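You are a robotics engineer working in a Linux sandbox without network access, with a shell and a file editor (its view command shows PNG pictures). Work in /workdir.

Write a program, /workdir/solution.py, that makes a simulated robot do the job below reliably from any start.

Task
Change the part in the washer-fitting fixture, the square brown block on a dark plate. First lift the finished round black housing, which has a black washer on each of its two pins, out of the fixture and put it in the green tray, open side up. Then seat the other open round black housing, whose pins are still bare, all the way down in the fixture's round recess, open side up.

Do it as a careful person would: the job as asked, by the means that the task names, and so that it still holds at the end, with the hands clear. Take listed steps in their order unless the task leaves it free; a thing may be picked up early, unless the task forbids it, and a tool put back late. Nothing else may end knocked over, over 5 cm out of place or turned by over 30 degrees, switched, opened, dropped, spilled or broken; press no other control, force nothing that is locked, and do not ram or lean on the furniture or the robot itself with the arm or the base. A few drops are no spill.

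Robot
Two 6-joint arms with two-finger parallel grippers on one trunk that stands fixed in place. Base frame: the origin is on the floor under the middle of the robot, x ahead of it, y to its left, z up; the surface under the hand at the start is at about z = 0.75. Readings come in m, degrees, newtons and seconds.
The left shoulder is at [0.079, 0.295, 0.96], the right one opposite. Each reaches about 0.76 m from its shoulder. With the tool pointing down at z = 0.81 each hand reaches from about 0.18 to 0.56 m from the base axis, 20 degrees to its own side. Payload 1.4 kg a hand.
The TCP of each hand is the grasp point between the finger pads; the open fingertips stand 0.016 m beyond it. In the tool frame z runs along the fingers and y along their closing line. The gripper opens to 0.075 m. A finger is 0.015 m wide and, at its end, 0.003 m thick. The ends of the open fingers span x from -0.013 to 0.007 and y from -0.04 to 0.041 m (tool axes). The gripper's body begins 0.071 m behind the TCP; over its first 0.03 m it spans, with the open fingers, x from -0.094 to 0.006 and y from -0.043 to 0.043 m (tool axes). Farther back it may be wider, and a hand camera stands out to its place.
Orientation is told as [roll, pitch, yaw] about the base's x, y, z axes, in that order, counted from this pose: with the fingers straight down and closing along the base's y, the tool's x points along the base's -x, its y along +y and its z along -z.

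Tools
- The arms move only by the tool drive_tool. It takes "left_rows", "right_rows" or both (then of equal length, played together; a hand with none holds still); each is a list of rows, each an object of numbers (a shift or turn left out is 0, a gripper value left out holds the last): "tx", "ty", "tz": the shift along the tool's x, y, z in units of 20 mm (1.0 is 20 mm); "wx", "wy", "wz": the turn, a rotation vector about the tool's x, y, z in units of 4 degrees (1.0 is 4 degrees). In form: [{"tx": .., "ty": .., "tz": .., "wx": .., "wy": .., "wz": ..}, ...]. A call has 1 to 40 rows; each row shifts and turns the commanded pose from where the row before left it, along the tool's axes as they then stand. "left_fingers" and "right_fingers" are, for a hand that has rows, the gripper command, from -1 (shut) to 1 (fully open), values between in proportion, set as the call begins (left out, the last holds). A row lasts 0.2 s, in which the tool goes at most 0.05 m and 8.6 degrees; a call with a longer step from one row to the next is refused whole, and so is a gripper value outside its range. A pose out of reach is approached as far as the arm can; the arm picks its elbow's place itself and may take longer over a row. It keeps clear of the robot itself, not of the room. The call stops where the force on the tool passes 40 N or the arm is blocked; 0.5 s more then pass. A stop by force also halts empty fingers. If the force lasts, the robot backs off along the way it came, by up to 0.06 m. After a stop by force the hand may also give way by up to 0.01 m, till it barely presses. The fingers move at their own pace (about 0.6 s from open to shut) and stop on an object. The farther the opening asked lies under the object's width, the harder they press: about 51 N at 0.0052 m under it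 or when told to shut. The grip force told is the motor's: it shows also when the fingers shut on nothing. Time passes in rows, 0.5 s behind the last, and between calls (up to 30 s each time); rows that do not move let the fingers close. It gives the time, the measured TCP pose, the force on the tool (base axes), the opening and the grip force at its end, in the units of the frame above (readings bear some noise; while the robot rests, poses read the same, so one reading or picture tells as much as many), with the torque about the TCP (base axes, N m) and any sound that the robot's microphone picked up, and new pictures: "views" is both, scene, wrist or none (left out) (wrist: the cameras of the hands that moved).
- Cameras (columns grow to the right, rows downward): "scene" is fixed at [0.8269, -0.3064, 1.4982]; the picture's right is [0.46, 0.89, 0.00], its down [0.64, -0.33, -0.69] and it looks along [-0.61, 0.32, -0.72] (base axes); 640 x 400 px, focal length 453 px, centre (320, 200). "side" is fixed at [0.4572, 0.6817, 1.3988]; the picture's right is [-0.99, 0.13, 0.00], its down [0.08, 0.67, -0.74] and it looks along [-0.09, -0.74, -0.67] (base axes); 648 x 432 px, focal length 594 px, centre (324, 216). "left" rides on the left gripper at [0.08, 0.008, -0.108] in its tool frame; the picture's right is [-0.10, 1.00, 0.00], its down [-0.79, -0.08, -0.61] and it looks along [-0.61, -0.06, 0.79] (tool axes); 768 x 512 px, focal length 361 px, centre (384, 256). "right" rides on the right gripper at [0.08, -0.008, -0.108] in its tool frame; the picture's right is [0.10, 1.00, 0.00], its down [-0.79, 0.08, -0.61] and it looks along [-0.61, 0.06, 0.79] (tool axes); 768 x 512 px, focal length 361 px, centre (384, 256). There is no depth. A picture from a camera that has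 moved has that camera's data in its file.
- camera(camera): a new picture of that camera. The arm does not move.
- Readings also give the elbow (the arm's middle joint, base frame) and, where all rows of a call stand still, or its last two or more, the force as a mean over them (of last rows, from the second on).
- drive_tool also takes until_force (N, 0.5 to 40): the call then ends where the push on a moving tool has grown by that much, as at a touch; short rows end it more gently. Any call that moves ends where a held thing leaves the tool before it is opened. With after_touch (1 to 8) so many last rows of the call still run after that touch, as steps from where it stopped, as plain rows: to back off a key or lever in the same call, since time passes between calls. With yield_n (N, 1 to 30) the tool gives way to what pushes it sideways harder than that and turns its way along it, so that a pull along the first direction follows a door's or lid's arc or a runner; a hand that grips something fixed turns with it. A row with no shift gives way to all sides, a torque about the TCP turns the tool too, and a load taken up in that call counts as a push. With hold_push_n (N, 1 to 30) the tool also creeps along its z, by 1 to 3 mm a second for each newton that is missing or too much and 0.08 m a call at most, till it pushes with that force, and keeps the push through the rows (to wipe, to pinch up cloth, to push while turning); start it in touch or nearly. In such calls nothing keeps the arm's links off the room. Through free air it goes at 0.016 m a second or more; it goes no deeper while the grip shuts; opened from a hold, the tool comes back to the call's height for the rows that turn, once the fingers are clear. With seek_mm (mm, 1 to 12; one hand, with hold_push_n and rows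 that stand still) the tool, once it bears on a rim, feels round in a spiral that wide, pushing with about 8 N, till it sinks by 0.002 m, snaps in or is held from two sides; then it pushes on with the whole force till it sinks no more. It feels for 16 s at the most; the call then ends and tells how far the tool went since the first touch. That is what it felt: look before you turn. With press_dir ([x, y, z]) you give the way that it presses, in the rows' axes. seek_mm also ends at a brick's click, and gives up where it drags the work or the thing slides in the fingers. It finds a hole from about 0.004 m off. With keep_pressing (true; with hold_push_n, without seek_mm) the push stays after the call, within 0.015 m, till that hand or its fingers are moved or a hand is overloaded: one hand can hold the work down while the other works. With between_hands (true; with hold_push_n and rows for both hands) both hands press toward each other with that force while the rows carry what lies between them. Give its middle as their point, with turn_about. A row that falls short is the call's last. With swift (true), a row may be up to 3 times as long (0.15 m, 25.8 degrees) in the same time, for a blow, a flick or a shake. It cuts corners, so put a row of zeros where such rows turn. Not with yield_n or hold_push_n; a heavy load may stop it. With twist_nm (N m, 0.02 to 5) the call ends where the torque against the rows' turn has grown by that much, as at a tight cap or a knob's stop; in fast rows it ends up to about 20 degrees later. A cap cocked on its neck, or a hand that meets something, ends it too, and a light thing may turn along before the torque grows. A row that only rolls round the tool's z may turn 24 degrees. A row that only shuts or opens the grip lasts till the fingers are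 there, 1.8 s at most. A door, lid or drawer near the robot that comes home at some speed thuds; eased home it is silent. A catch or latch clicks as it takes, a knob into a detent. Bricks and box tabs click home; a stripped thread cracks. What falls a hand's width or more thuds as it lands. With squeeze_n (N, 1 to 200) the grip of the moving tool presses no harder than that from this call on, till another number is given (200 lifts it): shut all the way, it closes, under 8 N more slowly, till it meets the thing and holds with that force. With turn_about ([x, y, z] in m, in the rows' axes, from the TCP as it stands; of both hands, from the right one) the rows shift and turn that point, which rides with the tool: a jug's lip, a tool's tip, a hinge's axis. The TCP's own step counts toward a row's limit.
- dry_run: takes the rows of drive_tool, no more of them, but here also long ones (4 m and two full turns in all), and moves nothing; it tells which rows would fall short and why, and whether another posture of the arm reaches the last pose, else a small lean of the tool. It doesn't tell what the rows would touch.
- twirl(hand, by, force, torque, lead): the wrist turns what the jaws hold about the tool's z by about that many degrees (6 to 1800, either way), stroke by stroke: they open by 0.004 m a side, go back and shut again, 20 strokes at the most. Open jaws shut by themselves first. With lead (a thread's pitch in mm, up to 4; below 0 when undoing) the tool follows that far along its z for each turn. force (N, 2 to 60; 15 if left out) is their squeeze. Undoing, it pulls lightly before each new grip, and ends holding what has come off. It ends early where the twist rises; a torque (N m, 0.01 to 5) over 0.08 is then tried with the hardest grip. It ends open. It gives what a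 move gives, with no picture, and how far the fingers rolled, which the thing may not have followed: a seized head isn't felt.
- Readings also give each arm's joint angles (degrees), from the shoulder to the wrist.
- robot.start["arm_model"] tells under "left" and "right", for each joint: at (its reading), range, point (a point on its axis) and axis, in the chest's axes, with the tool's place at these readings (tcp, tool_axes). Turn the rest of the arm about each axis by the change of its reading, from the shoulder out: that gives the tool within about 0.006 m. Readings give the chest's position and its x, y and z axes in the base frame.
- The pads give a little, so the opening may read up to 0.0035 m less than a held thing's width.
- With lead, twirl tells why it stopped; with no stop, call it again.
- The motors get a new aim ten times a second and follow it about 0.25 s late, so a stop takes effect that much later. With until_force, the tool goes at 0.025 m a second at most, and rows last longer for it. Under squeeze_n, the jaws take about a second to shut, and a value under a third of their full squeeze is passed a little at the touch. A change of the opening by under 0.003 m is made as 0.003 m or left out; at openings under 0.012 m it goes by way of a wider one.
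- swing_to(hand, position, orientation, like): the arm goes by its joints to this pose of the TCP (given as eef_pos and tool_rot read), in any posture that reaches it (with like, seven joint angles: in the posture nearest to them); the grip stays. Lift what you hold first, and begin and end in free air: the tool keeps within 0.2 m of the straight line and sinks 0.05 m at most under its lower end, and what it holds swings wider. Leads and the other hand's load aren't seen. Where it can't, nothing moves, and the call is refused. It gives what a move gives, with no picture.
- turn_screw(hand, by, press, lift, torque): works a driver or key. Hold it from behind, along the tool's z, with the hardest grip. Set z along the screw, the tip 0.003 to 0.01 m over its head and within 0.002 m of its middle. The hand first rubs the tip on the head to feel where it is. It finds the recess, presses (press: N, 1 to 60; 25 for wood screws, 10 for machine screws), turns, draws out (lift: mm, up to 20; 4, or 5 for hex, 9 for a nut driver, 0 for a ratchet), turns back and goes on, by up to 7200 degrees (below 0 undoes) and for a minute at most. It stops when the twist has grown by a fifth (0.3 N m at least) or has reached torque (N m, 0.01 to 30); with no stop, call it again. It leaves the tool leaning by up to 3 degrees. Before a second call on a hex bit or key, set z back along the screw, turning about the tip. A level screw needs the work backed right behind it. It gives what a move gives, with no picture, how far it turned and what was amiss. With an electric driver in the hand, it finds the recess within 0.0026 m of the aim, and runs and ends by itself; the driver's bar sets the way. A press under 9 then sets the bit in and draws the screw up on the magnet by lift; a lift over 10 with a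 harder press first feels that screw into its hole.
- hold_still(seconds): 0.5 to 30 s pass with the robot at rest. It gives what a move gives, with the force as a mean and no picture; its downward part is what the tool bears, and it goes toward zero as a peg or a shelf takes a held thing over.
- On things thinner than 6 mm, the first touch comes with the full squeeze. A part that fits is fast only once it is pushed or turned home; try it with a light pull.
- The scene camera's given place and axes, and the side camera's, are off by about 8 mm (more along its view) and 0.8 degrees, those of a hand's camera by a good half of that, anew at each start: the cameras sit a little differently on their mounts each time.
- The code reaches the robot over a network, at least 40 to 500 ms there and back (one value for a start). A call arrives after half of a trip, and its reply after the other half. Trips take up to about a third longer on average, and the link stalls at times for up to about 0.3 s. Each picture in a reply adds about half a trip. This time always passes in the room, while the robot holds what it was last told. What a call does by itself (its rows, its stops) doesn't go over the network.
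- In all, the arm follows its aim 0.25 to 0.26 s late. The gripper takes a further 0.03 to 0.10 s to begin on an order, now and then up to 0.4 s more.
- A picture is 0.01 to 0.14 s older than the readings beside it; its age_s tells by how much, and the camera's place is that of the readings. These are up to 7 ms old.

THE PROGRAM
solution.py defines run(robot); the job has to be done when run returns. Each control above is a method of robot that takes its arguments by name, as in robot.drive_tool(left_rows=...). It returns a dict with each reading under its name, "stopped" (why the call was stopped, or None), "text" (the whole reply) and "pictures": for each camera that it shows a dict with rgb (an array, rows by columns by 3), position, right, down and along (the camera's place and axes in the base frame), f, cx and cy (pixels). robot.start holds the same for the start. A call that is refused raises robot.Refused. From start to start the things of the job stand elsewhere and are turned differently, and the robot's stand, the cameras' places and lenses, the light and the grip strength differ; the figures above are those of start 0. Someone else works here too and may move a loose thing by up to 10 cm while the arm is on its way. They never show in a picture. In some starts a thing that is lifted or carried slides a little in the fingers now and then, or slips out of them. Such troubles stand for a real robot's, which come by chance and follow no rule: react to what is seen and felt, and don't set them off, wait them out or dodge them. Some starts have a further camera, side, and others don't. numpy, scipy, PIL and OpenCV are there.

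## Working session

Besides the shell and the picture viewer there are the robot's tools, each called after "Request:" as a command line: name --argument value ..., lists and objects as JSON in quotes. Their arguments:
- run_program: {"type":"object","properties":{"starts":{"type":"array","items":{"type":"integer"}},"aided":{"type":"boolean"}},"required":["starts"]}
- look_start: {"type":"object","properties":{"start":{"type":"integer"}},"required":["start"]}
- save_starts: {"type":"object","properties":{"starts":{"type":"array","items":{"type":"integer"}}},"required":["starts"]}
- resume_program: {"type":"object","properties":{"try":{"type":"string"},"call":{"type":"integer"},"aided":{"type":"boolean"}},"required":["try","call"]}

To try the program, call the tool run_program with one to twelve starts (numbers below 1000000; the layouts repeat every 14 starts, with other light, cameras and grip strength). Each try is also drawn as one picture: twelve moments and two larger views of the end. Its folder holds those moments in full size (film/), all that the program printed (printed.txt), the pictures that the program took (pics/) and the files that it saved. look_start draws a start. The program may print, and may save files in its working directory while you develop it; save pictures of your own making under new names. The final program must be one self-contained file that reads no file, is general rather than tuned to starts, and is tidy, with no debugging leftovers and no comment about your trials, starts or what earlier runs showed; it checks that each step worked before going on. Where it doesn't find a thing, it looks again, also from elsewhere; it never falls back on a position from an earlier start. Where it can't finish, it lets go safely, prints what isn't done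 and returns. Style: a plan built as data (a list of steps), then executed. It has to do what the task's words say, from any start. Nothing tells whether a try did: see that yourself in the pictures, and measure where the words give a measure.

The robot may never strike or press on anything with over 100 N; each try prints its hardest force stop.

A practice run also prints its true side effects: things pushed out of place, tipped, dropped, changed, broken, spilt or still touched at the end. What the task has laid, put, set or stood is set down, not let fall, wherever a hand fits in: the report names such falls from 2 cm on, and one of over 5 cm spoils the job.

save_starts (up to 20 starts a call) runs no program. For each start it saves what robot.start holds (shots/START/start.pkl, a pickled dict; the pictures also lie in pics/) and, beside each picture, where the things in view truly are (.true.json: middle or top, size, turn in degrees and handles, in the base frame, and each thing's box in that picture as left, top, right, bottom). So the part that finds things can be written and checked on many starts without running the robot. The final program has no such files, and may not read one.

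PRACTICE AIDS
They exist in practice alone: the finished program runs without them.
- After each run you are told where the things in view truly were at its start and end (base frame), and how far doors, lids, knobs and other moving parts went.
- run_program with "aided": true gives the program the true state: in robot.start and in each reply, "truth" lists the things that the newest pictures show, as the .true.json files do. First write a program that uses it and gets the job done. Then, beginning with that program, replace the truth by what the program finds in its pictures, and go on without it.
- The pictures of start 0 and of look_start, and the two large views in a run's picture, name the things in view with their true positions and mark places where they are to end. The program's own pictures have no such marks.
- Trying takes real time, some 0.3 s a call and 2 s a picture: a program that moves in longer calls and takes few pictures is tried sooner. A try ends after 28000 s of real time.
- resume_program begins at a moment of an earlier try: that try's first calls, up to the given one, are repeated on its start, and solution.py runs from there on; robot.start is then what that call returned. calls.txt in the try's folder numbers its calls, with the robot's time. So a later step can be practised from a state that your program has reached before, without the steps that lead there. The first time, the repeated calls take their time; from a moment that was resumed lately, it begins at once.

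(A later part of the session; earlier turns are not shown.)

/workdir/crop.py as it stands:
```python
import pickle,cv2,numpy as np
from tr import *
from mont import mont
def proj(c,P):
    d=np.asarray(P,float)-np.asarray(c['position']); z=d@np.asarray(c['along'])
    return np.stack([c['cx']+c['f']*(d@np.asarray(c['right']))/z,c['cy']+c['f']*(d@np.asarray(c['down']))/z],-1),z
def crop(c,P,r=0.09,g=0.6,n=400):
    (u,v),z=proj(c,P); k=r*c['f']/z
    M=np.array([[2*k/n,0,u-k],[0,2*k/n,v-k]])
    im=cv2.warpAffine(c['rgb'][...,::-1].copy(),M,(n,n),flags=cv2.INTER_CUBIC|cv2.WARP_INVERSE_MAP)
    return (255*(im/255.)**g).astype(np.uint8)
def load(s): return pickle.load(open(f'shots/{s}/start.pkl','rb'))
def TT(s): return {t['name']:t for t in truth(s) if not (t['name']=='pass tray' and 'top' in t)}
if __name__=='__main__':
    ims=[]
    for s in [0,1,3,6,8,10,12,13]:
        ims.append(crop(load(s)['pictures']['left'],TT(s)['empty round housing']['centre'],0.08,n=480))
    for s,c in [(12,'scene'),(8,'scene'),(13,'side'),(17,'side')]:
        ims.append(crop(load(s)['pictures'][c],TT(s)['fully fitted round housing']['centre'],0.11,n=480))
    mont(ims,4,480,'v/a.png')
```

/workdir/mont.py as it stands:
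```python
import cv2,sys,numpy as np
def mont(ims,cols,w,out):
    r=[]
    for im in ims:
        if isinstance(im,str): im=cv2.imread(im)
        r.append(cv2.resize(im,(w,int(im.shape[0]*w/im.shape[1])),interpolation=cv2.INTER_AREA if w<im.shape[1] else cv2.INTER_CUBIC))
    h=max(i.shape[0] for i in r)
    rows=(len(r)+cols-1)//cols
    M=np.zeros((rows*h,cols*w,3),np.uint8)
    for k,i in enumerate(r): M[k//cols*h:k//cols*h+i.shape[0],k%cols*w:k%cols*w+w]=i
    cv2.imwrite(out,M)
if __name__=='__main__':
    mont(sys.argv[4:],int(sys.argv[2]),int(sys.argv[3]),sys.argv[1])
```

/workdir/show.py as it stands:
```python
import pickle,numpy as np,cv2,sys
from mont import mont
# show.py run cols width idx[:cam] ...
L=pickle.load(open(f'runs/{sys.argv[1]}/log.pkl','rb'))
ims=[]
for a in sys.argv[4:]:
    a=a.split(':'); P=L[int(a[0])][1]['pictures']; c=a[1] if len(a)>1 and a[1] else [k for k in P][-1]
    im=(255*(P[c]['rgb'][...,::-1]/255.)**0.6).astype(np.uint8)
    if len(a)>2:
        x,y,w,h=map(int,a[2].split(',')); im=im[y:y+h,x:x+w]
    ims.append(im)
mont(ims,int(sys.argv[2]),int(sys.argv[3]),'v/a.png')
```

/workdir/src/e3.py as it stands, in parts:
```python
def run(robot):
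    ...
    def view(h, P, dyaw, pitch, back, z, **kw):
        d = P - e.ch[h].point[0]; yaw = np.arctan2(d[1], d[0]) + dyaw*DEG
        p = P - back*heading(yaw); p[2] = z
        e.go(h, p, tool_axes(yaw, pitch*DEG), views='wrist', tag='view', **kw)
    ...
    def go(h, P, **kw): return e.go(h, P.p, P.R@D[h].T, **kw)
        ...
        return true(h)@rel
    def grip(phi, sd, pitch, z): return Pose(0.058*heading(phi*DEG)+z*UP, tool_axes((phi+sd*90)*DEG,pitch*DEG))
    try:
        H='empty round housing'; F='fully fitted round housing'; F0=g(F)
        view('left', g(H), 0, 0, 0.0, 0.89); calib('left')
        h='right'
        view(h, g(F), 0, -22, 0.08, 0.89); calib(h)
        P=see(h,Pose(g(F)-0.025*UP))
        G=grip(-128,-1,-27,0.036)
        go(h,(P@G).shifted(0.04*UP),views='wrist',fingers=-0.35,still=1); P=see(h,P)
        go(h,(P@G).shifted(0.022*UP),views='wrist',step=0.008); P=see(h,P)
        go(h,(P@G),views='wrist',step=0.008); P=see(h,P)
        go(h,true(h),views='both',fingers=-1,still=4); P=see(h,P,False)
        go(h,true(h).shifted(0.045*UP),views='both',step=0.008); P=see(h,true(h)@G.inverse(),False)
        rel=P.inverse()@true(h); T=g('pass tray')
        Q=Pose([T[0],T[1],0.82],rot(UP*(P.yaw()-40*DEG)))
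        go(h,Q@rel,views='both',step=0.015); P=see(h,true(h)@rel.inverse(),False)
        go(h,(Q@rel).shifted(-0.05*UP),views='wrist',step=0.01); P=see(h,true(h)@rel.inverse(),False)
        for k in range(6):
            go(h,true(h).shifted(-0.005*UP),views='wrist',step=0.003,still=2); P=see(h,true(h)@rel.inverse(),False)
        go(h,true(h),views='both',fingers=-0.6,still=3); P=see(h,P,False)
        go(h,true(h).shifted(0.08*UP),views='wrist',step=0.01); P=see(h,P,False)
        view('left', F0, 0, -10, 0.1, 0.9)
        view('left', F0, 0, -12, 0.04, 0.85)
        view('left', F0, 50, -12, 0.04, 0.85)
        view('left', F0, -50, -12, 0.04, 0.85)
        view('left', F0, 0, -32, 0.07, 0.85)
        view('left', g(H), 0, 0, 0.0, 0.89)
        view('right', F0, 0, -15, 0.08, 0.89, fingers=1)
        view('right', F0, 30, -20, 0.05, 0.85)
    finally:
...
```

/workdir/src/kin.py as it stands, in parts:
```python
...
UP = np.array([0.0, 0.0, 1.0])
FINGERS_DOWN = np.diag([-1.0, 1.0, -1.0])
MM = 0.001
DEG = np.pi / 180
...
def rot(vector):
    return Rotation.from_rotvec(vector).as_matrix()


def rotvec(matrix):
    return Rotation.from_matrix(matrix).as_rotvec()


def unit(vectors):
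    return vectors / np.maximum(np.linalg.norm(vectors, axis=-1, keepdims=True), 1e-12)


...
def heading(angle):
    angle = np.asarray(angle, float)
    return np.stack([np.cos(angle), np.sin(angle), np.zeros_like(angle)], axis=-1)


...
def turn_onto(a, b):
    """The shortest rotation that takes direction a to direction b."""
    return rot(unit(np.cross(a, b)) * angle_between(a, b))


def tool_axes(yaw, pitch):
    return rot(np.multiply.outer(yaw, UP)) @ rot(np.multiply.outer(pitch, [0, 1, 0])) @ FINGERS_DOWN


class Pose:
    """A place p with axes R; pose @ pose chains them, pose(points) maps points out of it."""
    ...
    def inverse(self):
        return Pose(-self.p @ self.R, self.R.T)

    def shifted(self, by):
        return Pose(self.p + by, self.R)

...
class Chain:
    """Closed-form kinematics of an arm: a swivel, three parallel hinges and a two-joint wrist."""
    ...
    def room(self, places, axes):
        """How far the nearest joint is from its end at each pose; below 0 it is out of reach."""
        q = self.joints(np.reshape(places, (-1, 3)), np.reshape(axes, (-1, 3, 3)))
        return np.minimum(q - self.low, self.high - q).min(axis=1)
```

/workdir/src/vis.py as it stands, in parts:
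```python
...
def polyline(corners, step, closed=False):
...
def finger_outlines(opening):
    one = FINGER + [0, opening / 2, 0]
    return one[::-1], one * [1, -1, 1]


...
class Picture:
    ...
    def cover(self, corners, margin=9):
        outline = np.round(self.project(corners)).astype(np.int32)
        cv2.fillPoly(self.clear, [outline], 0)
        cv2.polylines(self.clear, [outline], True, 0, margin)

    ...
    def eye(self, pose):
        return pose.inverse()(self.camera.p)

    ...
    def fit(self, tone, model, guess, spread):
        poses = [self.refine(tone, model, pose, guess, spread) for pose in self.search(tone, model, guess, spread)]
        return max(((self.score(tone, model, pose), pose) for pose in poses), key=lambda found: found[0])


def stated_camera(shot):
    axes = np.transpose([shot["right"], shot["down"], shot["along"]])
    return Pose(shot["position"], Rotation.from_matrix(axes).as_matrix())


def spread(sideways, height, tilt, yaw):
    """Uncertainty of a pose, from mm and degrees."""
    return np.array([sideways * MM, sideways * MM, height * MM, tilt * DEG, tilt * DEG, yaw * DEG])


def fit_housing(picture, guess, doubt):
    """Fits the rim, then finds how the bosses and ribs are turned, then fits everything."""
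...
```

Request:
run_program --starts '[10]' --aided true

```text
start 10: the program ran to its end; ended at 43 s after 23 calls; force stops 0; side effects: none; picture: runs/004_start10/film.png
truly, at the start (base frame, m): fully fitted round housing middle [0.47, 0.069, 0.8], turned -90.0 degrees; pass tray top [0.351, -0.271, 0.754], turned 144.0 degrees; empty round housing middle [0.345, 0.288, 0.775], turned 140.0 degrees; brown nest top [0.47, 0.07, 0.775], turned -90.0 degrees; rubber washer middle [0.491, 0.099, 0.81], turned -90.0 degrees; rubber washer middle [0.491, 0.049, 0.81], turned -90.0 degrees; brown nest fixture middle [0.473, 0.066, 0.769], turned -90.0 degrees; pass tray middle [0.351, -0.271, 0.77], turned 144.0 degrees; housing cover middle [0.545, -0.14, 0.765], turned -90.0 degrees; tablet button middle [0.58, 0.342, 0.761], slid to -0.0 (shut 0.0, open 0.001); tablet middle [0.546, 0.446, 0.799], turned -9.0 degrees
truly, at the end (base frame, m): fully fitted round housing middle [0.471, 0.07, 0.8], turned -93.0 degrees; pass tray top [0.351, -0.271, 0.754], turned 144.0 degrees; empty round housing middle [0.345, 0.288, 0.775], turned 140.0 degrees; brown nest top [0.47, 0.07, 0.775], turned -90.0 degrees; rubber washer middle [0.491, 0.048, 0.81], turned -93.0 degrees; rubber washer middle [0.493, 0.098, 0.81], turned -93.0 degrees; brown nest fixture middle [0.472, 0.067, 0.769], turned -90.0 degrees; housing cover middle [0.545, -0.14, 0.765], turned -90.0 degrees; tablet button middle [0.58, 0.342, 0.761], slid to -0.0 (shut 0.0, open 0.001); tablet middle [0.546, 0.446, 0.799], turned -9.0 degrees; pass tray middle [0.351, -0.271, 0.77], turned 144.0 degrees; green push-button switch middle [0.651, 0.376, 0.767], turned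 -23.0 degrees; green button middle [0.67, 0.42, 0.766], slid to -0.0 (shut 0.0, open 0.003); black box lid middle [0.61, 0.535, 0.806], turned to -0.0 degrees (shut 0.0, open 170.0); black accessory box middle [0.61, 0.533, 0.777], turned -99.0 degrees; console power switch middle [0.818, -0.133, 0.82], turned to 50.0 degrees (shut 0.0, open 50.0)
truly, parts that move: tablet button slides from 0 (shut) to 1 (open) mm: -0 at the start, -0 to -0 on the way, -0 at the end; green button slides from 0 (shut) to 3 (open) mm: -0 at the start, -0 to -0 on the way, -0 at the end; black box lid turns from 0 (shut) to 170 (open) degrees: -0 at the start, -0 to -0 on the way, -0 at the end; console power switch turns from 0 (shut) to 50 (open) degrees: 50 at the start, 50 to 50 on the way, 50 at the end
-63.6  -6.7] [([0.474, 0.071, 0.813], 18, -90.0)]
13 go right t 28.5 p [423.4 111.5 847.7] err [-0.5 -0.3  4. ] [ 0.2 -0.2 -0.1] F [0.6, 1.6, 7.5] w 0.0038 59.8 None []
   seen 0.33 [491.4  66.  832.1] [-4.4 -0.9  0. ] yaw -145.8 tcp in housing [ 31.2 -74.6  20. ] [([0.474, 0.071, 0.813], 17, -90.0)]
14 go right t 30.6 p [417.6 114.3 836.3] err [ -5.8   2.8 -11.4] [0.9 1.8 1.1] F [0.6, -0.9, 2.1] w 0.0147 0.1 None []
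   seen 0.53 [485.3  53.4 837.2] [-2.4 11.7  0. ] yaw -62.8 tcp in housing [-84.8 -31.  -12.1] [([0.471, 0.07, 0.8], 0, -93.0)]
15 go right t 33.3 p [415.9 111.6 890.1] err [ -1.7  -2.7 -26.2] [-1.4  1.7 -0.1] F [0.2, -1.0, -1.7] w 0.0147 0.0 None []
   seen 0.27 [490.9  48.6 836.9] [-3.9 29.1  0. ] yaw -10.9 tcp in housing [-102.3   42.1   14. ] [([0.471, 0.07, 0.8], 0, -93.0)]
16 view left t 35.2 p [358.6 230.5 891.4] err [-24.3 112.4  -8.6] [ 4.8  5.7 17.8] F [-5.1, 10.0, -2.4] w 0.0745 0.1 None ['left hand out of reach, approached as far as the arm can: row 4 (row 4: the arm would meet the other arm; short by 0.018 m and 3.0 degrees)']
17 view left t 36.1 p [359.1 230.  891.8] err [-76.  141.4  41.8] [ 5.5  7.5 17.9] F [-1.4, 7.0, -1.5] w 0.0745 0.0 None ['left hand out of reach, approached as far as the arm can: row 1 (row 1: the arm would meet the other arm; short by 0.024 m and 3.0 degrees)']
18 view left t 36.9 p [359.  229.7 891.8] err [-73.6 174.8  41.8] [  1.8   9.3 -31.9] F [-2.9, 9.0, -1.9] w 0.0745 0.0 None ['left hand out of reach, approached as far as the arm can: row 1 (row 1: the arm would meet the other arm; short by 0.022 m and 4.0 degrees)']
19 view left t 37.8 p [359.1 229.7 891.8] err [-103.5  121.4   41.8] [ 8.7  4.8 67.9] F [-3.6, 7.4, -1.7] w 0.0745 0.1 None ['left hand out of reach, approached as far as the arm can: row 1 (row 1: the arm would meet the other arm; short by 0.013 m and 6.0 degrees)']
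20 view left t 38.6 p [359.1 229.6 891.9] err [-49.9 126.3  41.9] [12.5 26.4 18.1] F [-2.4, 8.3, -1.8] w 0.0745 0.1 None ['left hand out of reach, approached as far as the arm can: row 1 (row 1: the arm would meet the other arm; short by 0.024 m and 6.0 degrees)']
21 view left t 39.9 p [352.4 269.1 886.7] err [  7.4 -18.9  -3.3] [-3.1 -0.7 -3.2] F [0.9, -0.8, -0.5] w 0.075 0.0 None []
22 view right t 41.3 p [410.1  25.7 891.4] err [-0.5 10.2  1.4] [ 1.7 -0.3  0.8] F [-3.6, -3.5, -2.4] w 0.075 0.2 None []
23 view right t 43.0 p [456.   19.6 862.7] err [ 1.4 -1.8 12.7] [ 0.4 -1.  -0.7] F [0.2, -0.1, 1.9] w 0.075 0.0 None []
```

```bash
cd /workdir; head -22 runs/004_start10/printed.txt | cut -c1-260; python3 show.py 004_start10 3 600 5:right:150,60,450,300 6:right:150,60,450,300 7:right:150,60,450,300 6:scene:330,150,210,140 7:scene:330,150,210,140 8:scene:330,150,210,140
```

```text
1 view left t 2.2 p [346.4 286.4 893.5] err [ 1.4 -1.6  3.5] [ 0.1 -0.7  0.3] F [-1.2, -1.4, 2.6] w 0.075 0.1 None []
calib 0.7823254815463362
2 view right t 4.9 p [405.6  14.2 891.8] err [-5.  -1.3  1.8] [-0.1  0.1 -0.2] F [-8.6, -6.2, -1.2] w 0.075 0.1 None []
calib 0.8570886809250404
   seen 0.71 [467.9  80.7 784.1] [ 2.5 -1.6  0. ] yaw -87.9 tcp in housing [ 59.5 -61.4 112.2] [([0.47, 0.069, 0.8], 0, -90.0)]
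3 go right t 7.6 p [423.5 107.2 857.5] err [ 5.7 -2.8  1.9] [-0.  -0.4 -0.3] F [-4.3, -5.0, 0.6] w 0.0241 0.1 None []
   seen 0.69 [465.3  80.2 782.6] [ 0.1 -0.7  0. ] yaw -87.1 tcp in housing [-29.2 -39.5  75.3] [([0.47, 0.069, 0.8], 0, -90.0)]
4 go right t 9.4 p [419.5 117.2 846.3] err [2.5 3.8 6.1] [ 0.6 -0.1 -0.1] F [-0.7, -1.3, 1.8] w 0.0241 0.2 None []
   seen 0.66 [464.4  80.7 782.2] [-0.1 -0.   0. ] yaw -87.0 tcp in housing [-38.7 -43.   64.1] [([0.47, 0.069, 0.8], 0, -90.0)]
5 go right t 11.2 p [416.5 115.4 818.1] err [-0.4  1.3 -0.1] [ 0.3  0.2 -0. ] F [-1.1, -3.5, 1.6] w 0.0241 0.0 None []
   seen 0.65 [463.7  80.8 781.5] [-0.2  0.2  0. ] yaw -87.5 tcp in housing [-36.4 -45.8  36.6] [([0.47, 0.07, 0.8], 0, -91.0)]
6 go right t 13.5 p [420.5 113.3 823.8] err [ 4.  -2.1  5.7] [-1.2 -2.1 -0.4] F [0.8, 1.7, 5.7] w 0.0071 59.9 None []
   seen 0.65 [466.   82.7 782.7] [2.5 3.  0. ] yaw -87.9 tcp in housing [-34.1 -46.3  37.3] [([0.472, 0.07, 0.802], 4, -90.0)]
7 go right t 15.9 p [424.2 110.2 851.6] err [  3.7  -3.1 -17.2] [-0.8 -0.2  0. ] F [0.3, -0.4, -1.3] w 0.0036 60.3 None []
   seen 0.30 [484.3  66.2 837.4] [-5.7 -2.5  0. ] yaw -50.2 tcp in housing [-70.5 -18.5  21.2] [([0.474, 0.07, 0.814], 18, -90.0)]
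unreachable right [ 332.7 -200.5  841.2]
   seen 0.50 [472.6  85.1 851.8] [-1.6 10.4  0. ] yaw -37.8 tcp in housing [-53.1  -9.3  -8.2] [([0.474, 0.07, 0.814], 18, -90.0)]
unreachable right [ 332.7 -200.5  791.2]
   seen 0.50 [472.6  85.1 851.8] [-1.6 10.4  0. ] yaw -37.8 tcp in housing [-53.1  -9.3  -8.2] [([0.474, 0.07, 0.814], 18, -90.0)]
8 go right t 18.9 p [424.2 110.4 851.6] err [0.  0.2 5. ] [0.1 0.  0.1] F [1.4, 1.4, 1.4] w 0.0036 59.9 None []
   seen 0.50 [477.6  84.3 850.6] [-1.5 10.4  0. ] yaw -51.4 tcp in housing [-53.4 -24.9  -8. ] [([0.474, 0.07, 0.814], 19, -90.0)]
9 go right t 20.8 p [424.6 110.5 851.2] err [0.4 0.1 4.6] [ 0.1 -0.1 -0. ] F [1.2, 1.4, 3.3] w 0.0036 59.9 None []Traceback (most recent call last):
  File "/workdir/show.py", line 8, in <module>
    im=(255*(P[c]['rgb'][...,::-1]/255.)**0.6).astype(np.uint8)
             ~^^^
KeyError: 'scene'
```

View /workdir/v/a.png

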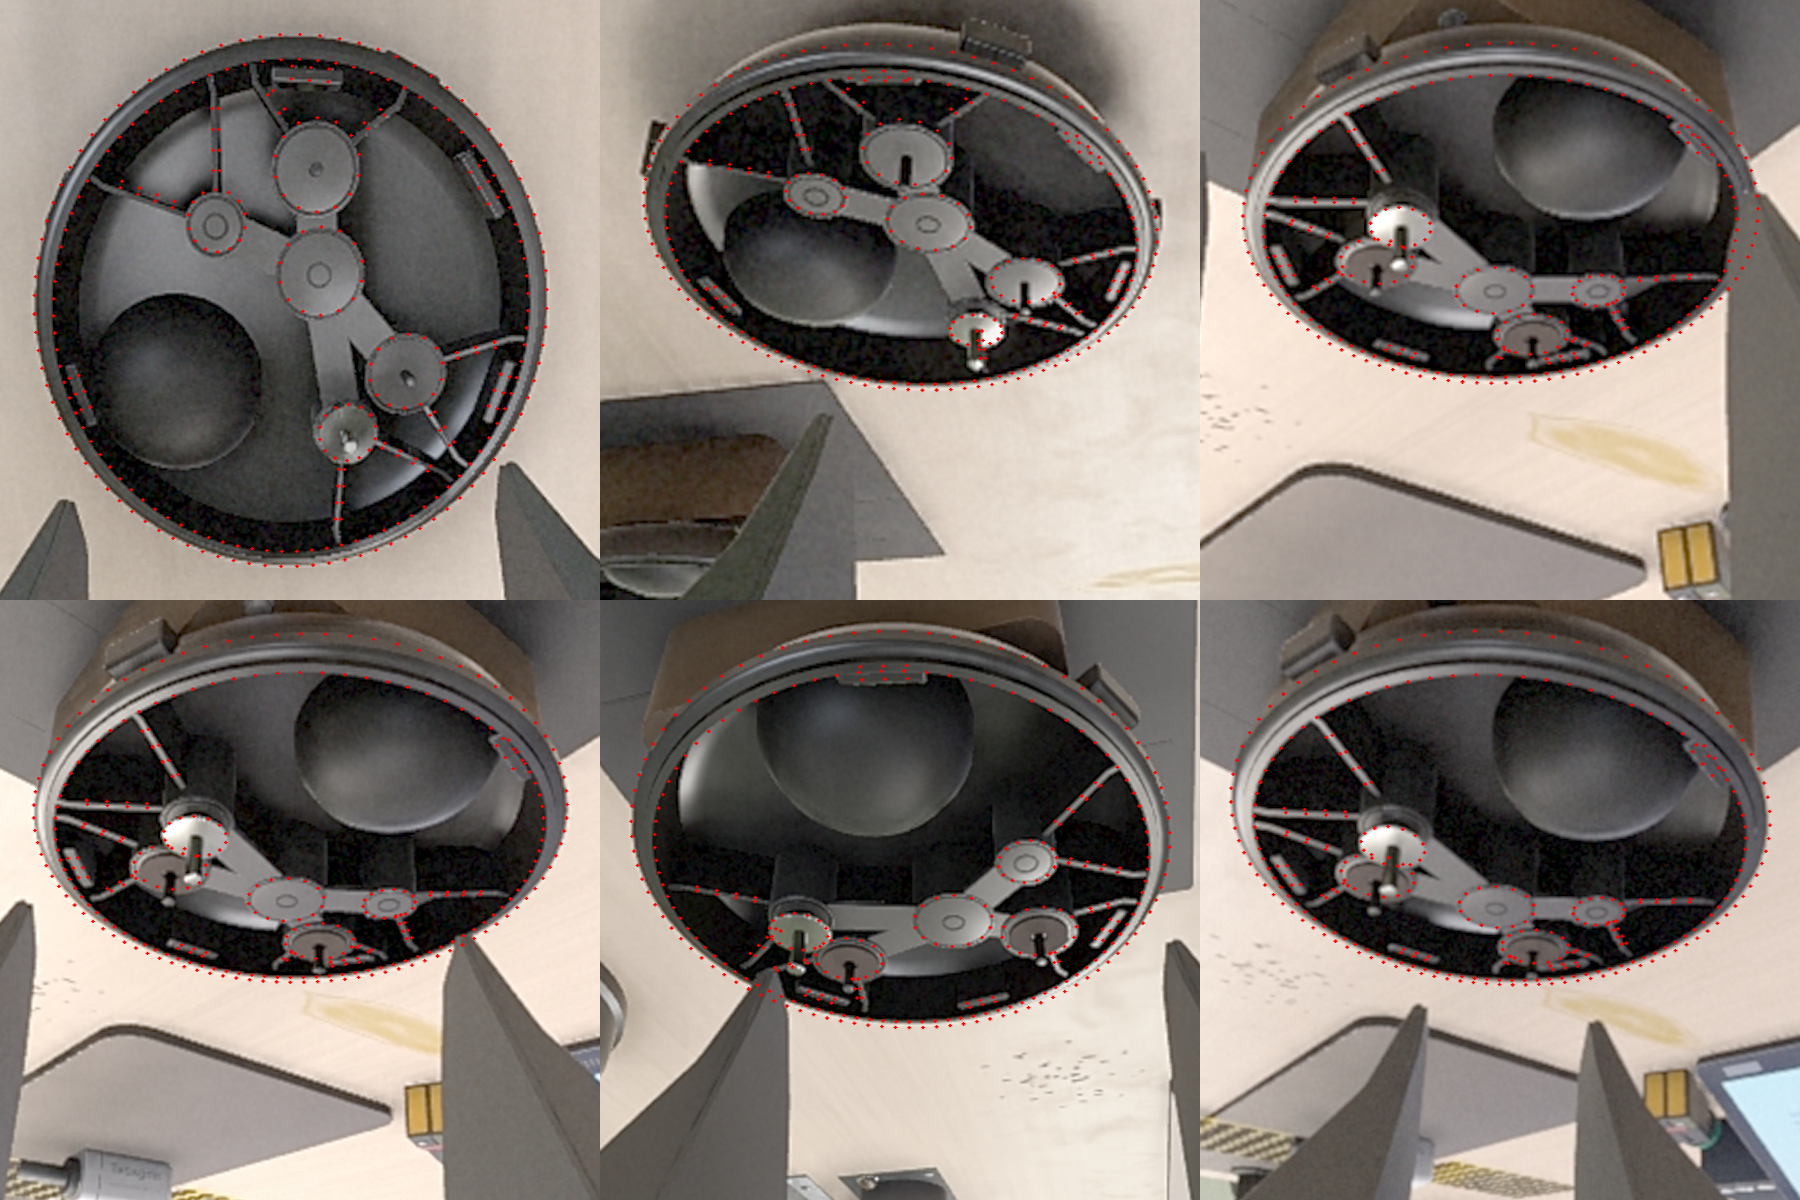

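```bash
cd /workdir; python3 show.py 004_start10 3 500 5:right:50,80,450,300 6:right:50,80,450,300 7:right:50,80,450,300 6:scene:350,170,150,100 7:scene:350,170,150,100 14:scene:350,170,150,100
```

```text
(no output)
```

View /workdir/v/a.png

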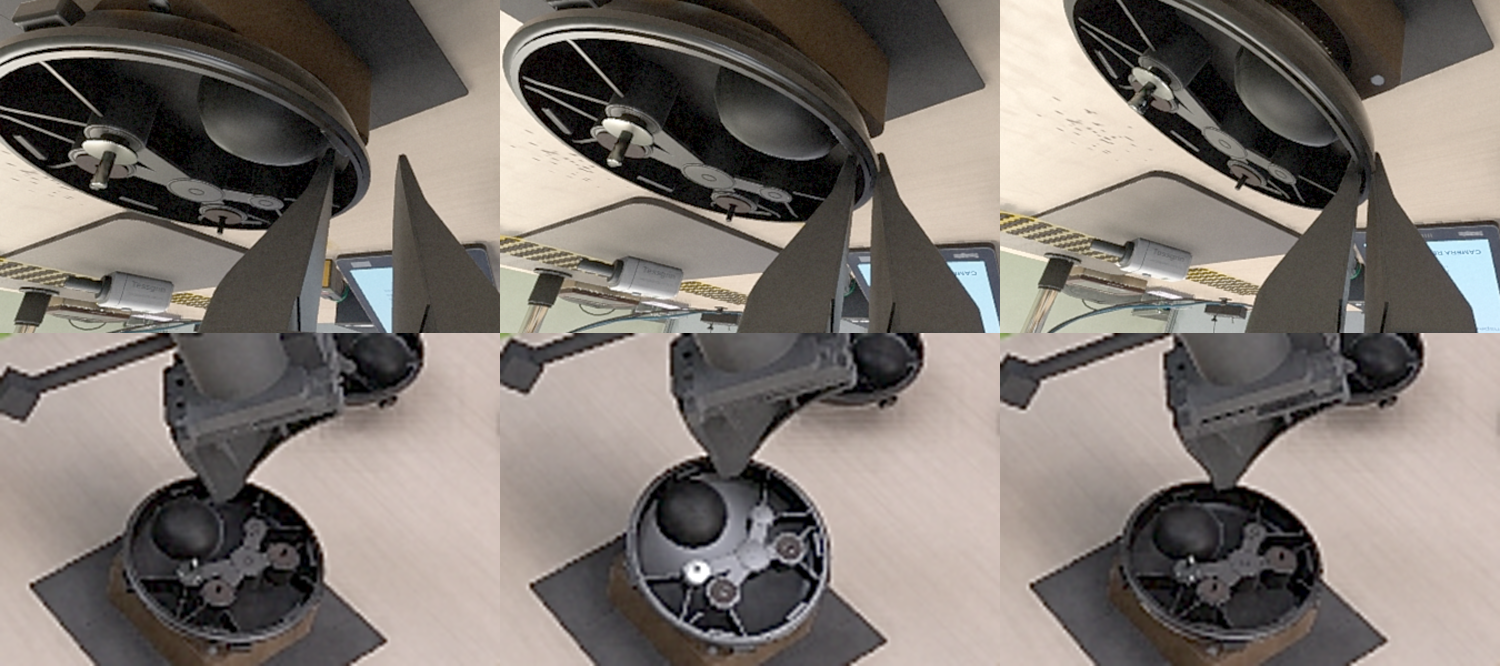

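```bash
cd /workdir; cat > t1.py <<'E'
from dv import *
from crop import load,TT
seen=set()
for s in range(14):
    F=np.array(TT(s)['brown nest']['top'])
    if tuple(F) in seen: continue
    seen.add(tuple(F)); ch=Chain(load(s),'right'); out=[]
    for phi in (-130,-80,-70,-60,-50,-40):
        a=(phi-90)*DEG; p=F+0.058*heading(a)+0.035*UP; best=None
        for pitch in range(0,-46,-3):
            for sd in (1,-1):
                R=rot(heading(a+90*DEG)*18*DEG)@tool_axes(a+sd*90*DEG,pitch*DEG)
                if best is None and min(ch.room(p,R)[0],ch.room(p+0.04*UP,R)[0])>5*DEG: best=pitch,sd
        out.append((phi,best))
    print(F*100,out)
E
python3 t1.py
python3 - <<'E'
s=open('/workdir/src/e3.py').read()
s=s.replace("tool_axes((phi+sd*90)*DEG,pitch*DEG))","rot(heading((phi+90)*DEG)*18*DEG)@tool_axes((phi+sd*90)*DEG,pitch*DEG))")
s=s.replace("grip(-128,-1,-27,0.036)","grip(-62,-1,-15,0.036)")
s=s.replace("shifted(0.045*UP)","shifted(0.055*UP)").replace("range(6)","range(5)").replace("-0.005*UP","-0.008*UP")
s=s.replace("        view('left', F0, 0, -10, 0.1, 0.9)","        e.go('right',[0.3,-0.3,0.95],FINGERS_DOWN,views='wrist')\n        view('left', F0, 0, -10, 0.1, 0.9)")
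open('/workdir/src/e3.py','w').write(s)
E
cat src/kin.py src/vis.py src/explib.py src/e3.py > solution.py
```

```text
[52.   7.  77.5] [(-130, (-27, -1)), (-80, (0, -1)), (-70, (0, 1)), (-60, (0, 1)), (-50, (0, 1)), (-40, (0, 1))]
[57.   7.  77.5] [(-130, (-33, -1)), (-80, (-9, -1)), (-70, (0, 1)), (-60, (0, 1)), (-50, (0, 1)), (-40, (0, 1))]
[52.  -3.  77.5] [(-130, (-9, -1)), (-80, (0, 1)), (-70, (0, 1)), (-60, (0, 1)), (-50, (0, 1)), (-40, (0, 1))]
[52.   2.  77.5] [(-130, (-18, -1)), (-80, (0, -1)), (-70, (0, 1)), (-60, (0, 1)), (-50, (0, 1)), (-40, (0, 1))]
[57.   2.  77.5] [(-130, (-24, -1)), (-80, (0, 1)), (-70, (0, 1)), (-60, (0, 1)), (-50, (0, 1)), (-40, (0, 1))]
[47.   7.  77.5] [(-130, (-18, -1)), (-80, (0, -1)), (-70, (0, 1)), (-60, (0, 1)), (-50, (0, 1)), (-40, (0, 1))]
```

Request:
run_program --starts '[10]' --aided true

```text
start 10: the program ran to its end; ended at 60 s after 23 calls; force stops 0; side effects: none; picture: runs/005_start10/film.png
truly, at the start (base frame, m): fully fitted round housing middle [0.47, 0.069, 0.8], turned -90.0 degrees; pass tray top [0.351, -0.271, 0.754], turned 144.0 degrees; empty round housing middle [0.345, 0.288, 0.775], turned 140.0 degrees; brown nest top [0.47, 0.07, 0.775], turned -90.0 degrees; rubber washer middle [0.491, 0.099, 0.81], turned -90.0 degrees; rubber washer middle [0.491, 0.049, 0.81], turned -90.0 degrees; brown nest fixture middle [0.473, 0.066, 0.769], turned -90.0 degrees; pass tray middle [0.351, -0.271, 0.77], turned 144.0 degrees; housing cover middle [0.545, -0.14, 0.765], turned -90.0 degrees; tablet button middle [0.58, 0.342, 0.761], slid to -0.0 (shut 0.0, open 0.001); tablet middle [0.546, 0.446, 0.799], turned -9.0 degrees
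truly, at the end (base frame, m): fully fitted round housing middle [0.47, 0.071, 0.8], turned -89.0 degrees; pass tray top [0.351, -0.271, 0.754], turned 144.0 degrees; empty round housing middle [0.345, 0.288, 0.775], turned 140.0 degrees; brown nest top [0.47, 0.07, 0.775], turned -90.0 degrees; rubber washer middle [0.492, 0.05, 0.81], turned -89.0 degrees; brown nest fixture middle [0.473, 0.067, 0.769], turned -90.0 degrees; rubber washer middle [0.491, 0.101, 0.81], turned -89.0 degrees; housing cover middle [0.545, -0.14, 0.765], turned -90.0 degrees; tablet middle [0.546, 0.446, 0.799], turned -9.0 degrees; tablet button middle [0.58, 0.342, 0.761], slid to -0.0 (shut 0.0, open 0.001); pass tray middle [0.351, -0.271, 0.77], turned 144.0 degrees; green push-button switch middle [0.651, 0.376, 0.767], turned -23.0 degrees; green button middle [0.67, 0.42, 0.766], slid to -0.0 (shut 0.0, open 0.003); black box lid middle [0.61, 0.535, 0.806], turned to -0.0 degrees (shut 0.0, open 170.0); black accessory box middle [0.61, 0.533, 0.777], turned -99.0 degrees; console power switch middle [0.818, -0.133, 0.82], turned to 50.0 degrees (shut 0.0, open 50.0)
truly, parts that move: tablet button slides from 0 (shut) to 1 (open) mm: -0 at the start, -0 to -0 on the way, -0 at the end; green button slides from 0 (shut) to 3 (open) mm: -0 at the start, -0 to -0 on the way, -0 at the end; black box lid turns from 0 (shut) to 170 (open) degrees: -0 at the start, -0 to -0 on the way, -0 at the end; console power switch turns from 0 (shut) to 50 (open) degrees: 50 at the start, 50 to 50 on the way, 50 at the end
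 ] F [1.3, 0.9, 0.4] w 0.0032 59.8 None []
   seen 0.62 [460.6  73.3 808.6] [-4.9  6.2  0. ] yaw -87.7 tcp in housing [ 26.8 -53.7  39.3] [([0.467, 0.068, 0.825], 8, -88.0)]
10 go right t 25.1 p [413.1  49.  851.5] err [0.5 0.9 3.9] [ 0.3 -0.3  0.1] F [0.9, -0.3, 0.8] w 0.0032 59.3 None []
   seen 0.62 [461.1  74.3 804.9] [-4.7  6.   0. ] yaw -87.5 tcp in housing [ 26.5 -53.7  39.1] [([0.468, 0.069, 0.822], 7, -88.0)]
11 go right t 27.3 p [413.4  49.1 842.4] err [ 0.3  0.1 -1.1] [-0.  -0.  -0.1] F [1.1, -0.1, 1.2] w 0.0032 59.9 None []
   seen 0.63 [461.3  74.2 795.8] [-4.8  6.2  0. ] yaw -87.6 tcp in housing [ 26.5 -53.7  39. ] [([0.468, 0.069, 0.812], 7, -88.0)]
12 go right t 29.4 p [415.2  51.5 837.8] err [1.8 2.4 3.4] [ 0.5 -0.5  0. ] F [-0.8, 0.3, 1.3] w 0.0032 60.2 None []
   seen 0.63 [463.5  77.1 791.8] [-4.3  5.7  0. ] yaw -87.6 tcp in housing [ 26.6 -53.7  39. ] [([0.471, 0.071, 0.809], 7, -88.0)]
13 go right t 31.5 p [415.7  52.2 837.2] err [ 0.5  0.7 -0.6] [ 0.2 -0.2  0. ] F [0.2, -0.5, 2.0] w 0.0151 0.1 None []
   seen 0.64 [466.1  79.4 782.7] [0.1 0.3 0. ] yaw -88.4 tcp in housing [ 25.6 -51.4  54.4] [([0.47, 0.071, 0.8], 0, -89.0)]
14 go right t 34.4 p [413.7  49.4 902.7] err [ -2.   -2.8 -14.5] [-1.   0.9  0. ] F [-2.2, -1.6, -2.3] w 0.0151 0.0 None []
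   seen 0.68 [467.2  78.4 784.4] [-1.  -0.2  0. ] yaw -88.4 tcp in housing [ 29.6 -53.8 117.9] [([0.47, 0.071, 0.8], 0, -89.0)]
15 go right t 39.8 p [ 300.9 -297.1  952.3] err [0.9 2.9 2.3] [ 0.8 -0.3  0.4] F [-2.2, -0.7, -2.2] w 0.0151 0.1 None []
16 view left t 41.8 p [378.5 119.7 899.4] err [-4.4  1.6 -0.6] [-0.3  0.7  0.2] F [-4.9, 3.3, -1.5] w 0.075 0.1 None []
17 view left t 43.3 p [435.7  88.9 850.7] err [0.6 0.3 0.7] [-0.   0.1 -0.1] F [-6.5, 5.1, -0.7] w 0.075 0.1 None []
18 view left t 45.7 p [436.1  54.6 850.7] err [ 3.5 -0.3  0.7] [-0.5 -0.4 -0.3] F [-5.0, 4.1, 0.8] w 0.075 0.1 None []
19 view left t 49.8 p [461.3 106.3 849.4] err [-1.3 -2.  -0.6] [ 0.9 -0.3  0.1] F [-3.6, 1.0, -0.6] w 0.075 0.1 None []
20 view left t 52.2 p [409.3 105.2 845.9] err [ 0.3  1.9 -4.1] [ 0.3  1.  -0.1] F [4.4, -2.0, -1.5] w 0.075 0.0 None []
21 view left t 54.5 p [343.6 285.8 891.7] err [-1.4 -2.2  1.7] [-0.7 -1.1 -0.1] F [-0.2, -1.2, -0.1] w 0.075 0.2 None []
22 view right t 57.9 p [412.   13.4 893.9] err [ 1.4 -2.1  3.9] [ 0.7 -0.5 -0.7] F [-7.0, -7.5, -1.9] w 0.0748 0.0 None []
23 view right t 59.8 p [452.7  22.3 849.5] err [-1.9  0.9 -0.5] [-0.6  0.1  0.2] F [-7.1, -4.9, 0.3] w 0.0748 0.0 None []
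```

```bash
cd /workdir; sed -n 8,16p runs/005_start10/printed.txt | cut -c1-260; python3 show.py 005_start10 3 500 5:right:50,80,450,300 6:right:50,80,450,300 7:right:50,40,450,300 
```

```text
4 go right t 11.2 p [413.9  49.7 835.7] err [-1.7 -0.2 -4.7] [-0.3  1.   0.6] F [2.7, 2.1, 0.7] w 0.0241 0.2 None []
   seen 0.65 [466.3  78.2 782.8] [-0.1 -0.2  0. ] yaw -89.2 tcp in housing [ 27.9 -52.6  53. ] [([0.47, 0.069, 0.8], 0, -90.0)]
5 go right t 13.0 p [415.7  52.2 824.9] err [0.4 1.8 6.2] [ 0.5 -0.1  0.2] F [0.8, -1.5, 1.7] w 0.0241 0.0 None []
   seen 0.61 [465.7  78.  782.3] [-0.1  0.   0. ] yaw -89.2 tcp in housing [ 25.2 -50.4  42.6] [([0.47, 0.069, 0.8], 0, -90.0)]
6 go right t 15.4 p [414.7  51.1 823.3] err [-1.  -1.1 -1.6] [-0.3 -0.1 -0.2] F [-1.3, -1.8, 2.9] w 0.0036 59.9 None []
   seen 0.63 [466.7  78.  783.2] [-0.7  0.4  0. ] yaw -88.6 tcp in housing [ 26.2 -53.   39.4] [([0.472, 0.071, 0.8], 0, -90.0)]
7 go right t 18.0 p [409.5  44.  856. ] err [ -5.2  -7.1 -22.3] [-2.1  1.7 -0.1] F [0.1, -1.1, -5.1] w 0.0032 60.3 None []
   seen 0.63 [456.8  68.2 808.1] [-5.8  6.9  0. ] yaw -87.8 tcp in housing [ 26.6 -53.7  39.1] [([0.464, 0.063, 0.824], 9, -88.0)]
unreachable right [ 292.3 -259.1  859.1]
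```

View /workdir/v/a.png

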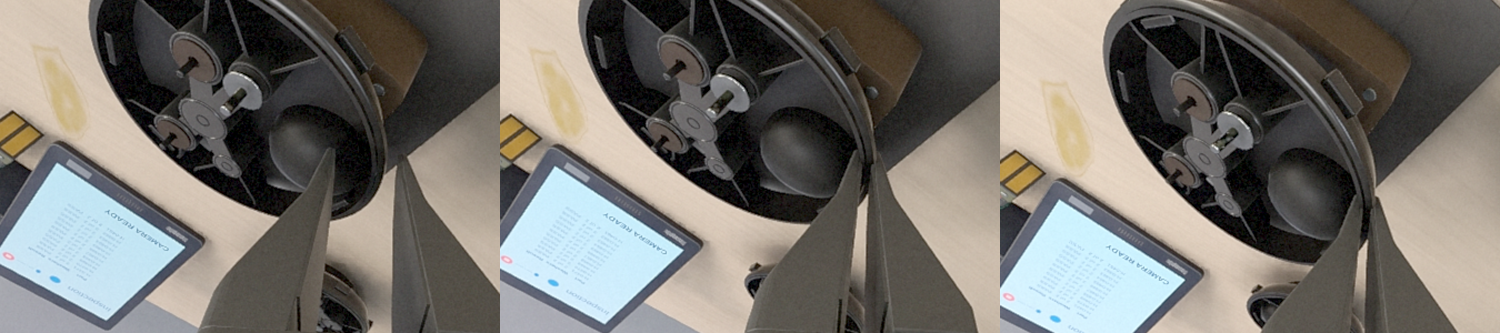

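```bash
cd /workdir; cat > src/arm.py <<'E'


# ---------------------------------------------------------------- the arms

class Trouble(Exception):
    """A step didn't work out."""


def wrapped(angle):
    return (angle + np.pi) % (2 * np.pi) - np.pi


class Arm:
    def __init__(self, robot, side, readings):
        self.robot, self.side, self.readings = robot, side, readings
        self.chain = Chain(robot.start, side)
        self.skew, self.offset = np.eye(3), np.zeros(3)
        self.aim = self.read_pose()
        self.shot = robot.start["pictures"][side]
        self.mount = self.aim.inverse() @ stated_camera(self.shot)

    def reading(self, name):
        return self.readings[f"{self.side}_{name}"]

    def read_pose(self):
        turn = Rotation.from_euler("xyz", self.reading("tool_rot"), degrees=True).as_matrix()
        return Pose(self.reading("eef_pos"), turn @ FINGERS_DOWN)

    def pose(self):
        read = self.read_pose()
        return Pose(read.p + self.offset, read.R @ self.skew)

    def as_read(self, pose):
        return Pose(pose.p - self.offset, pose.R @ self.skew.T)

    def room(self, poses):
        return self.chain.room(np.array([each.p for each in poses]) - self.offset,
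                               np.array([each.R for each in poses]) @ self.skew.T)

    def bearing(self, place):
        x, y, _ = place - self.chain.point[0]
        return np.arctan2(y, x)

    def way(self, begin, end, step):
        """Poses along an arc round the shoulder; a level load stays level on it."""
        def numbers(pose):
            bearing, upright = self.bearing(pose.p), pose.R @ FINGERS_DOWN
            yaw = Pose(R=upright).yaw()
            return np.r_[bearing, np.linalg.norm((pose.p - foot)[:2]), pose.p[2],
                         wrapped(yaw - bearing), rotvec(rot(-yaw * UP) @ upright)]
        foot = self.chain.point[0] * [1, 1, 0]
        a, b = numbers(begin), numbers(end)
        change = b - a
        length = np.linalg.norm(change[:3] * [max(a[1], b[1]), 1, 1])
        turn = np.linalg.norm(np.r_[change[0] + change[3], change[4:]])
        count = int(max(length / step, turn / min(6 * DEG, step / 0.2))) + 1
        return [Pose(foot + n[1] * heading(n[0]) + n[2] * UP, rot((n[0] + n[3]) * UP) @ rot(n[4:]) @ FINGERS_DOWN)
                for n in np.linspace(a, b, count + 1)[1:]]

    def drive(self, poses, **options):
        for first in range(0, len(poses), 40):
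            rows = []
            for pose in poses[first:first + 40]:
                step, self.aim = self.aim.inverse() @ pose, pose
                values = np.r_[step.p / 0.02, rotvec(step.R) / (4 * DEG)]
                rows.append(dict(zip(("tx", "ty", "tz", "wx", "wy", "wz"), values.tolist())))
            reply = self.robot.drive_tool(**{f"{self.side}_rows": rows}, **options)
            self.readings.update(reply)
            self.shot = None
            LOG.append(('aim', self.side, self.aim.p, self.aim.R, len(self.robot.log) - 1))  # DEV
            if reply["stopped"] or "out of reach" in reply["text"]:
                self.aim = self.read_pose()
                raise Trouble(f"the {self.side} arm stopped short ({reply['stopped'] or 'out of reach'})")

    def move(self, goal, step=25 * MM):
        self.drive(self.way(self.aim, self.as_read(goal), step))

    def nudge(self, goal, step=6 * MM, gain=1.0):
        now = self.pose()
        aim = Pose(self.aim.p + gain * (goal.p - now.p), rot(gain * rotvec(goal.R @ now.R.T)) @ self.aim.R)
        self.drive(self.way(self.aim, aim, step))

    def settle(self, goal, tolerance=1.5 * MM, tries=4):
        for _ in range(tries):
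            if np.linalg.norm(goal.p - self.pose().p) < tolerance:
                return
            self.nudge(goal)

    def set_fingers(self, opening):
        self.drive([self.aim] * 3, **{f"{self.side}_fingers": 2 * opening / 0.075 - 1})

    def picture(self):
        self.shot = self.shot or self.robot.camera(camera=self.side)["pictures"][self.side]
        picture = Picture(self.shot, self.pose() @ self.mount)
        for outline in finger_outlines(self.reading("grip_width")):
            picture.cover(self.pose()(outline))
        return picture

    def calibrate(self):
        self.picture()
        picture = Picture(self.shot, self.pose() @ self.mount)
        edges = np.vstack([polyline(o, 2.5 * MM) for o in finger_outlines(self.reading("grip_width"))])
        score, tool = picture.fit("grey", lambda eye: edges, self.pose(), spread(5, 5, 0.5, 0.5))
        self.mount = tool.inverse() @ picture.camera
        return score


def grip_pose(angle, way_round, pitch, lean=22, height=35, radius=58):
    """The tool in the housing's frame, its fingers astride the flaring wall."""
    return Pose(radius * MM * heading(angle * DEG) + height * MM * UP,
                rot(heading((angle + 90) * DEG) * lean * DEG) @ tool_axes((angle + 90 * way_round) * DEG, pitch * DEG))
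E
cat > src/dev.py <<'E'


import pickle
np.set_printoptions(precision=1,suppress=True,linewidth=200)
LOG = []
class Spy:
    def __init__(s, robot):
        s.r = robot; s.start = robot.start; s.Refused = robot.Refused; s.log = [("start", robot.start)]; s.T = {}; s.keep(robot.start)
    def keep(s, rep):
        s.T.update({t['name']: t for t in rep.get('truth', []) if not (t['name']=='pass tray' and 'top' in t)})
    def camera(s, **kw):
        rep = s.r.camera(**kw); s.keep(rep)
        s.log.append(('cam', {**{k: v for k, v in s.log[-1][1].items() if k != 'pictures'}, **rep})); return rep
    def dry_run(s, **kw): return s.r.dry_run(**kw)
    def drive_tool(s, **kw):
        rep = s.r.drive_tool(**kw); s.keep(rep); s.log.append(('drive', rep)); h = 'left' if 'left_rows' in kw else 'right'
        dbg('  #%d' % (len(s.log)-1), h[0], 't', rep['t'], np.array(rep[h+'_eef_pos'])*1000, rep[h+'_tool_rot'], 'F', rep[h + "_force"], 'w', rep[h+'_grip_width'], rep[h+'_grasp_force'], rep['stopped'] or '', *[l for l in rep['text'].split('\n') if not l.startswith(('left_','right_','chest','t:')) and 'allow a turn' not in l])
        return rep
    def save(s):
        pickle.dump(s.log, open("log.pkl", "wb")); pickle.dump(LOG, open("notes.pkl", "wb"))
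def dbg(*a):
    print(*a, file=open('dbg.txt', 'a'))
E
cat > src/e4.py <<'E'

def run(robot):
    e = Spy(robot); rd = dict(robot.start)
    L, R = Arm(e,'left',rd), Arm(e,'right',rd)
    g = lambda n: np.array(e.T[n]['centre'])
    def view(a, P, dyaw, pitch, back, z):
        yaw = a.bearing(P) + dyaw*DEG; p = P - back*heading(yaw); p[2] = z; G=Pose(p, tool_axes(yaw, pitch*DEG))
        if a.room([G])[0]<0: return dbg('unreach')
        a.move(G); a.picture()
    def see(a, G, level=True, tag=''):
        s,P=fit_housing(a.picture(),G,spread(12,8,4,1) if level else spread(5,6,5,1)); rel=a.pose().inverse()@P; t=rel.inverse()
        o=unit(t.p*[1,1,0]); y=t.R[:,1]*np.sign(t.R[:,1]@o)
        (print if tag else dbg)(tag,'seen %.2f'%s,'tilt',rotvec(turn_onto(UP,P.R[:,2]))/DEG,'tcp r %.1f z %.1f phi %.0f lean %.1f pitch %.1f'%(1000*np.hypot(*t.p[:2]),1000*t.p[2],np.arctan2(t.p[1],t.p[0])/DEG,-np.arcsin(y[2])/DEG,np.arctan2(t.R[2,0],-t.R[2,2])/DEG),'w',a.reading('grip_width'), [(t['centre'][2],t['tilt']) for t in e.T.values() if 'round housing' in t['name'] and np.linalg.norm(t['centre']-P.p)<0.07])
        if level: a.skew=a.skew@a.pose().R.T@turn_onto(P.R[:,2],UP)@a.pose().R
        return a.pose()@rel
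    def grab(a,P,G):
        a.move((P@G).shifted(0.06*UP)); a.set_fingers(0.022); P=see(a,P)
        a.move(P@G@Pose([0,0,-0.025])); P=see(a,P)
        a.settle(P@G@Pose([0,0,-0.02])); a.settle(P@G); P=see(a,P,tag=' open')
        a.set_fingers(0); see(a,P,False,' shut'); base=a.aim
        a.drive(a.way(a.aim,a.aim.shifted(0.05*UP),0.008)); Q=see(a,a.pose()@G.inverse(),False,' up  ')
        return P,Q,base
    try:
        H='empty round housing'; F='fully fitted round housing'; F0=g(F)
        view(L, g(H), 0, 0, 0.0, 0.89); L.calibrate()
        view(R, g(F), 0, -22, 0.08, 0.89); R.calibrate()
        P=see(R,Pose(g(F)-0.025*UP))
        P,Q,base=grab(R,P,grip_pose(-62,-1,-20,23,34))
        rel=Q.inverse()@R.pose(); T=g('pass tray')
        c=[Pose([T[0]-0.003,T[1]+0.005,0.82],rot(UP*y*DEG))@rel for y in range(0,360,10)]; B=c[np.argmax(R.room(c))]
        R.move(B,0.015); see(R,R.pose()@rel.inverse(),False,'tray')
        R.move(B.shifted(-0.035*UP),0.008); see(R,R.pose()@rel.inverse(),False,'tray')
        R.move(B.shifted(-0.065*UP),0.005); see(R,R.pose()@rel.inverse(),False,'tray')
        R.set_fingers(0.016); R.move(R.pose().shifted(0.08*UP),0.01); R.picture(); R.set_fingers(0.075)
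        view(R,T,0,-5,0.01,0.89)
        view(L, F0, 0, -10, 0.1, 0.9)
        view(L, F0, 0, -12, 0.04, 0.85)
        view(L, F0, 60, -12, 0.04, 0.85)
        view(L, F0, -70, -12, 0.04, 0.85)
        view(L, F0, 0, -32, 0.07, 0.85)
        view(L, g(H), 0, 0, 0.0, 0.89)
        view(R, F0, 0, -15, 0.08, 0.89)
        view(R, F0, 40, -20, 0.05, 0.85)
        view(R,T,0,-5,0.01,0.89)
        P=see(L,Pose(g(H)-0.025*UP))
        for phi,pitch,lean,z in ((95,-20,23,34),(82,-20,23,31),(4,-20,23,34),(-45,-20,28,34),(-45,0,23,34),(-45,-20,18,30)):
            c=[grip_pose(phi,sd,pitch,lean,z,58+(z-35)*0.4) for sd in (1,-1)]; r=L.room([(P@G).shifted(0.06*UP) for G in c]); print(phi,pitch,lean,z,r/DEG)
            if r.max()<0: continue
            P,Q,base=grab(L,P,c[np.argmax(r)])
            L.drive(L.way(L.aim,base,0.006)); L.set_fingers(0.02); L.move(L.pose().shifted(0.06*UP),0.01); P=see(L,P)
    finally:
        e.save()
E
cat src/kin.py src/vis.py src/arm.py src/dev.py src/e4.py > solution.py
```

```text
(no output)
```

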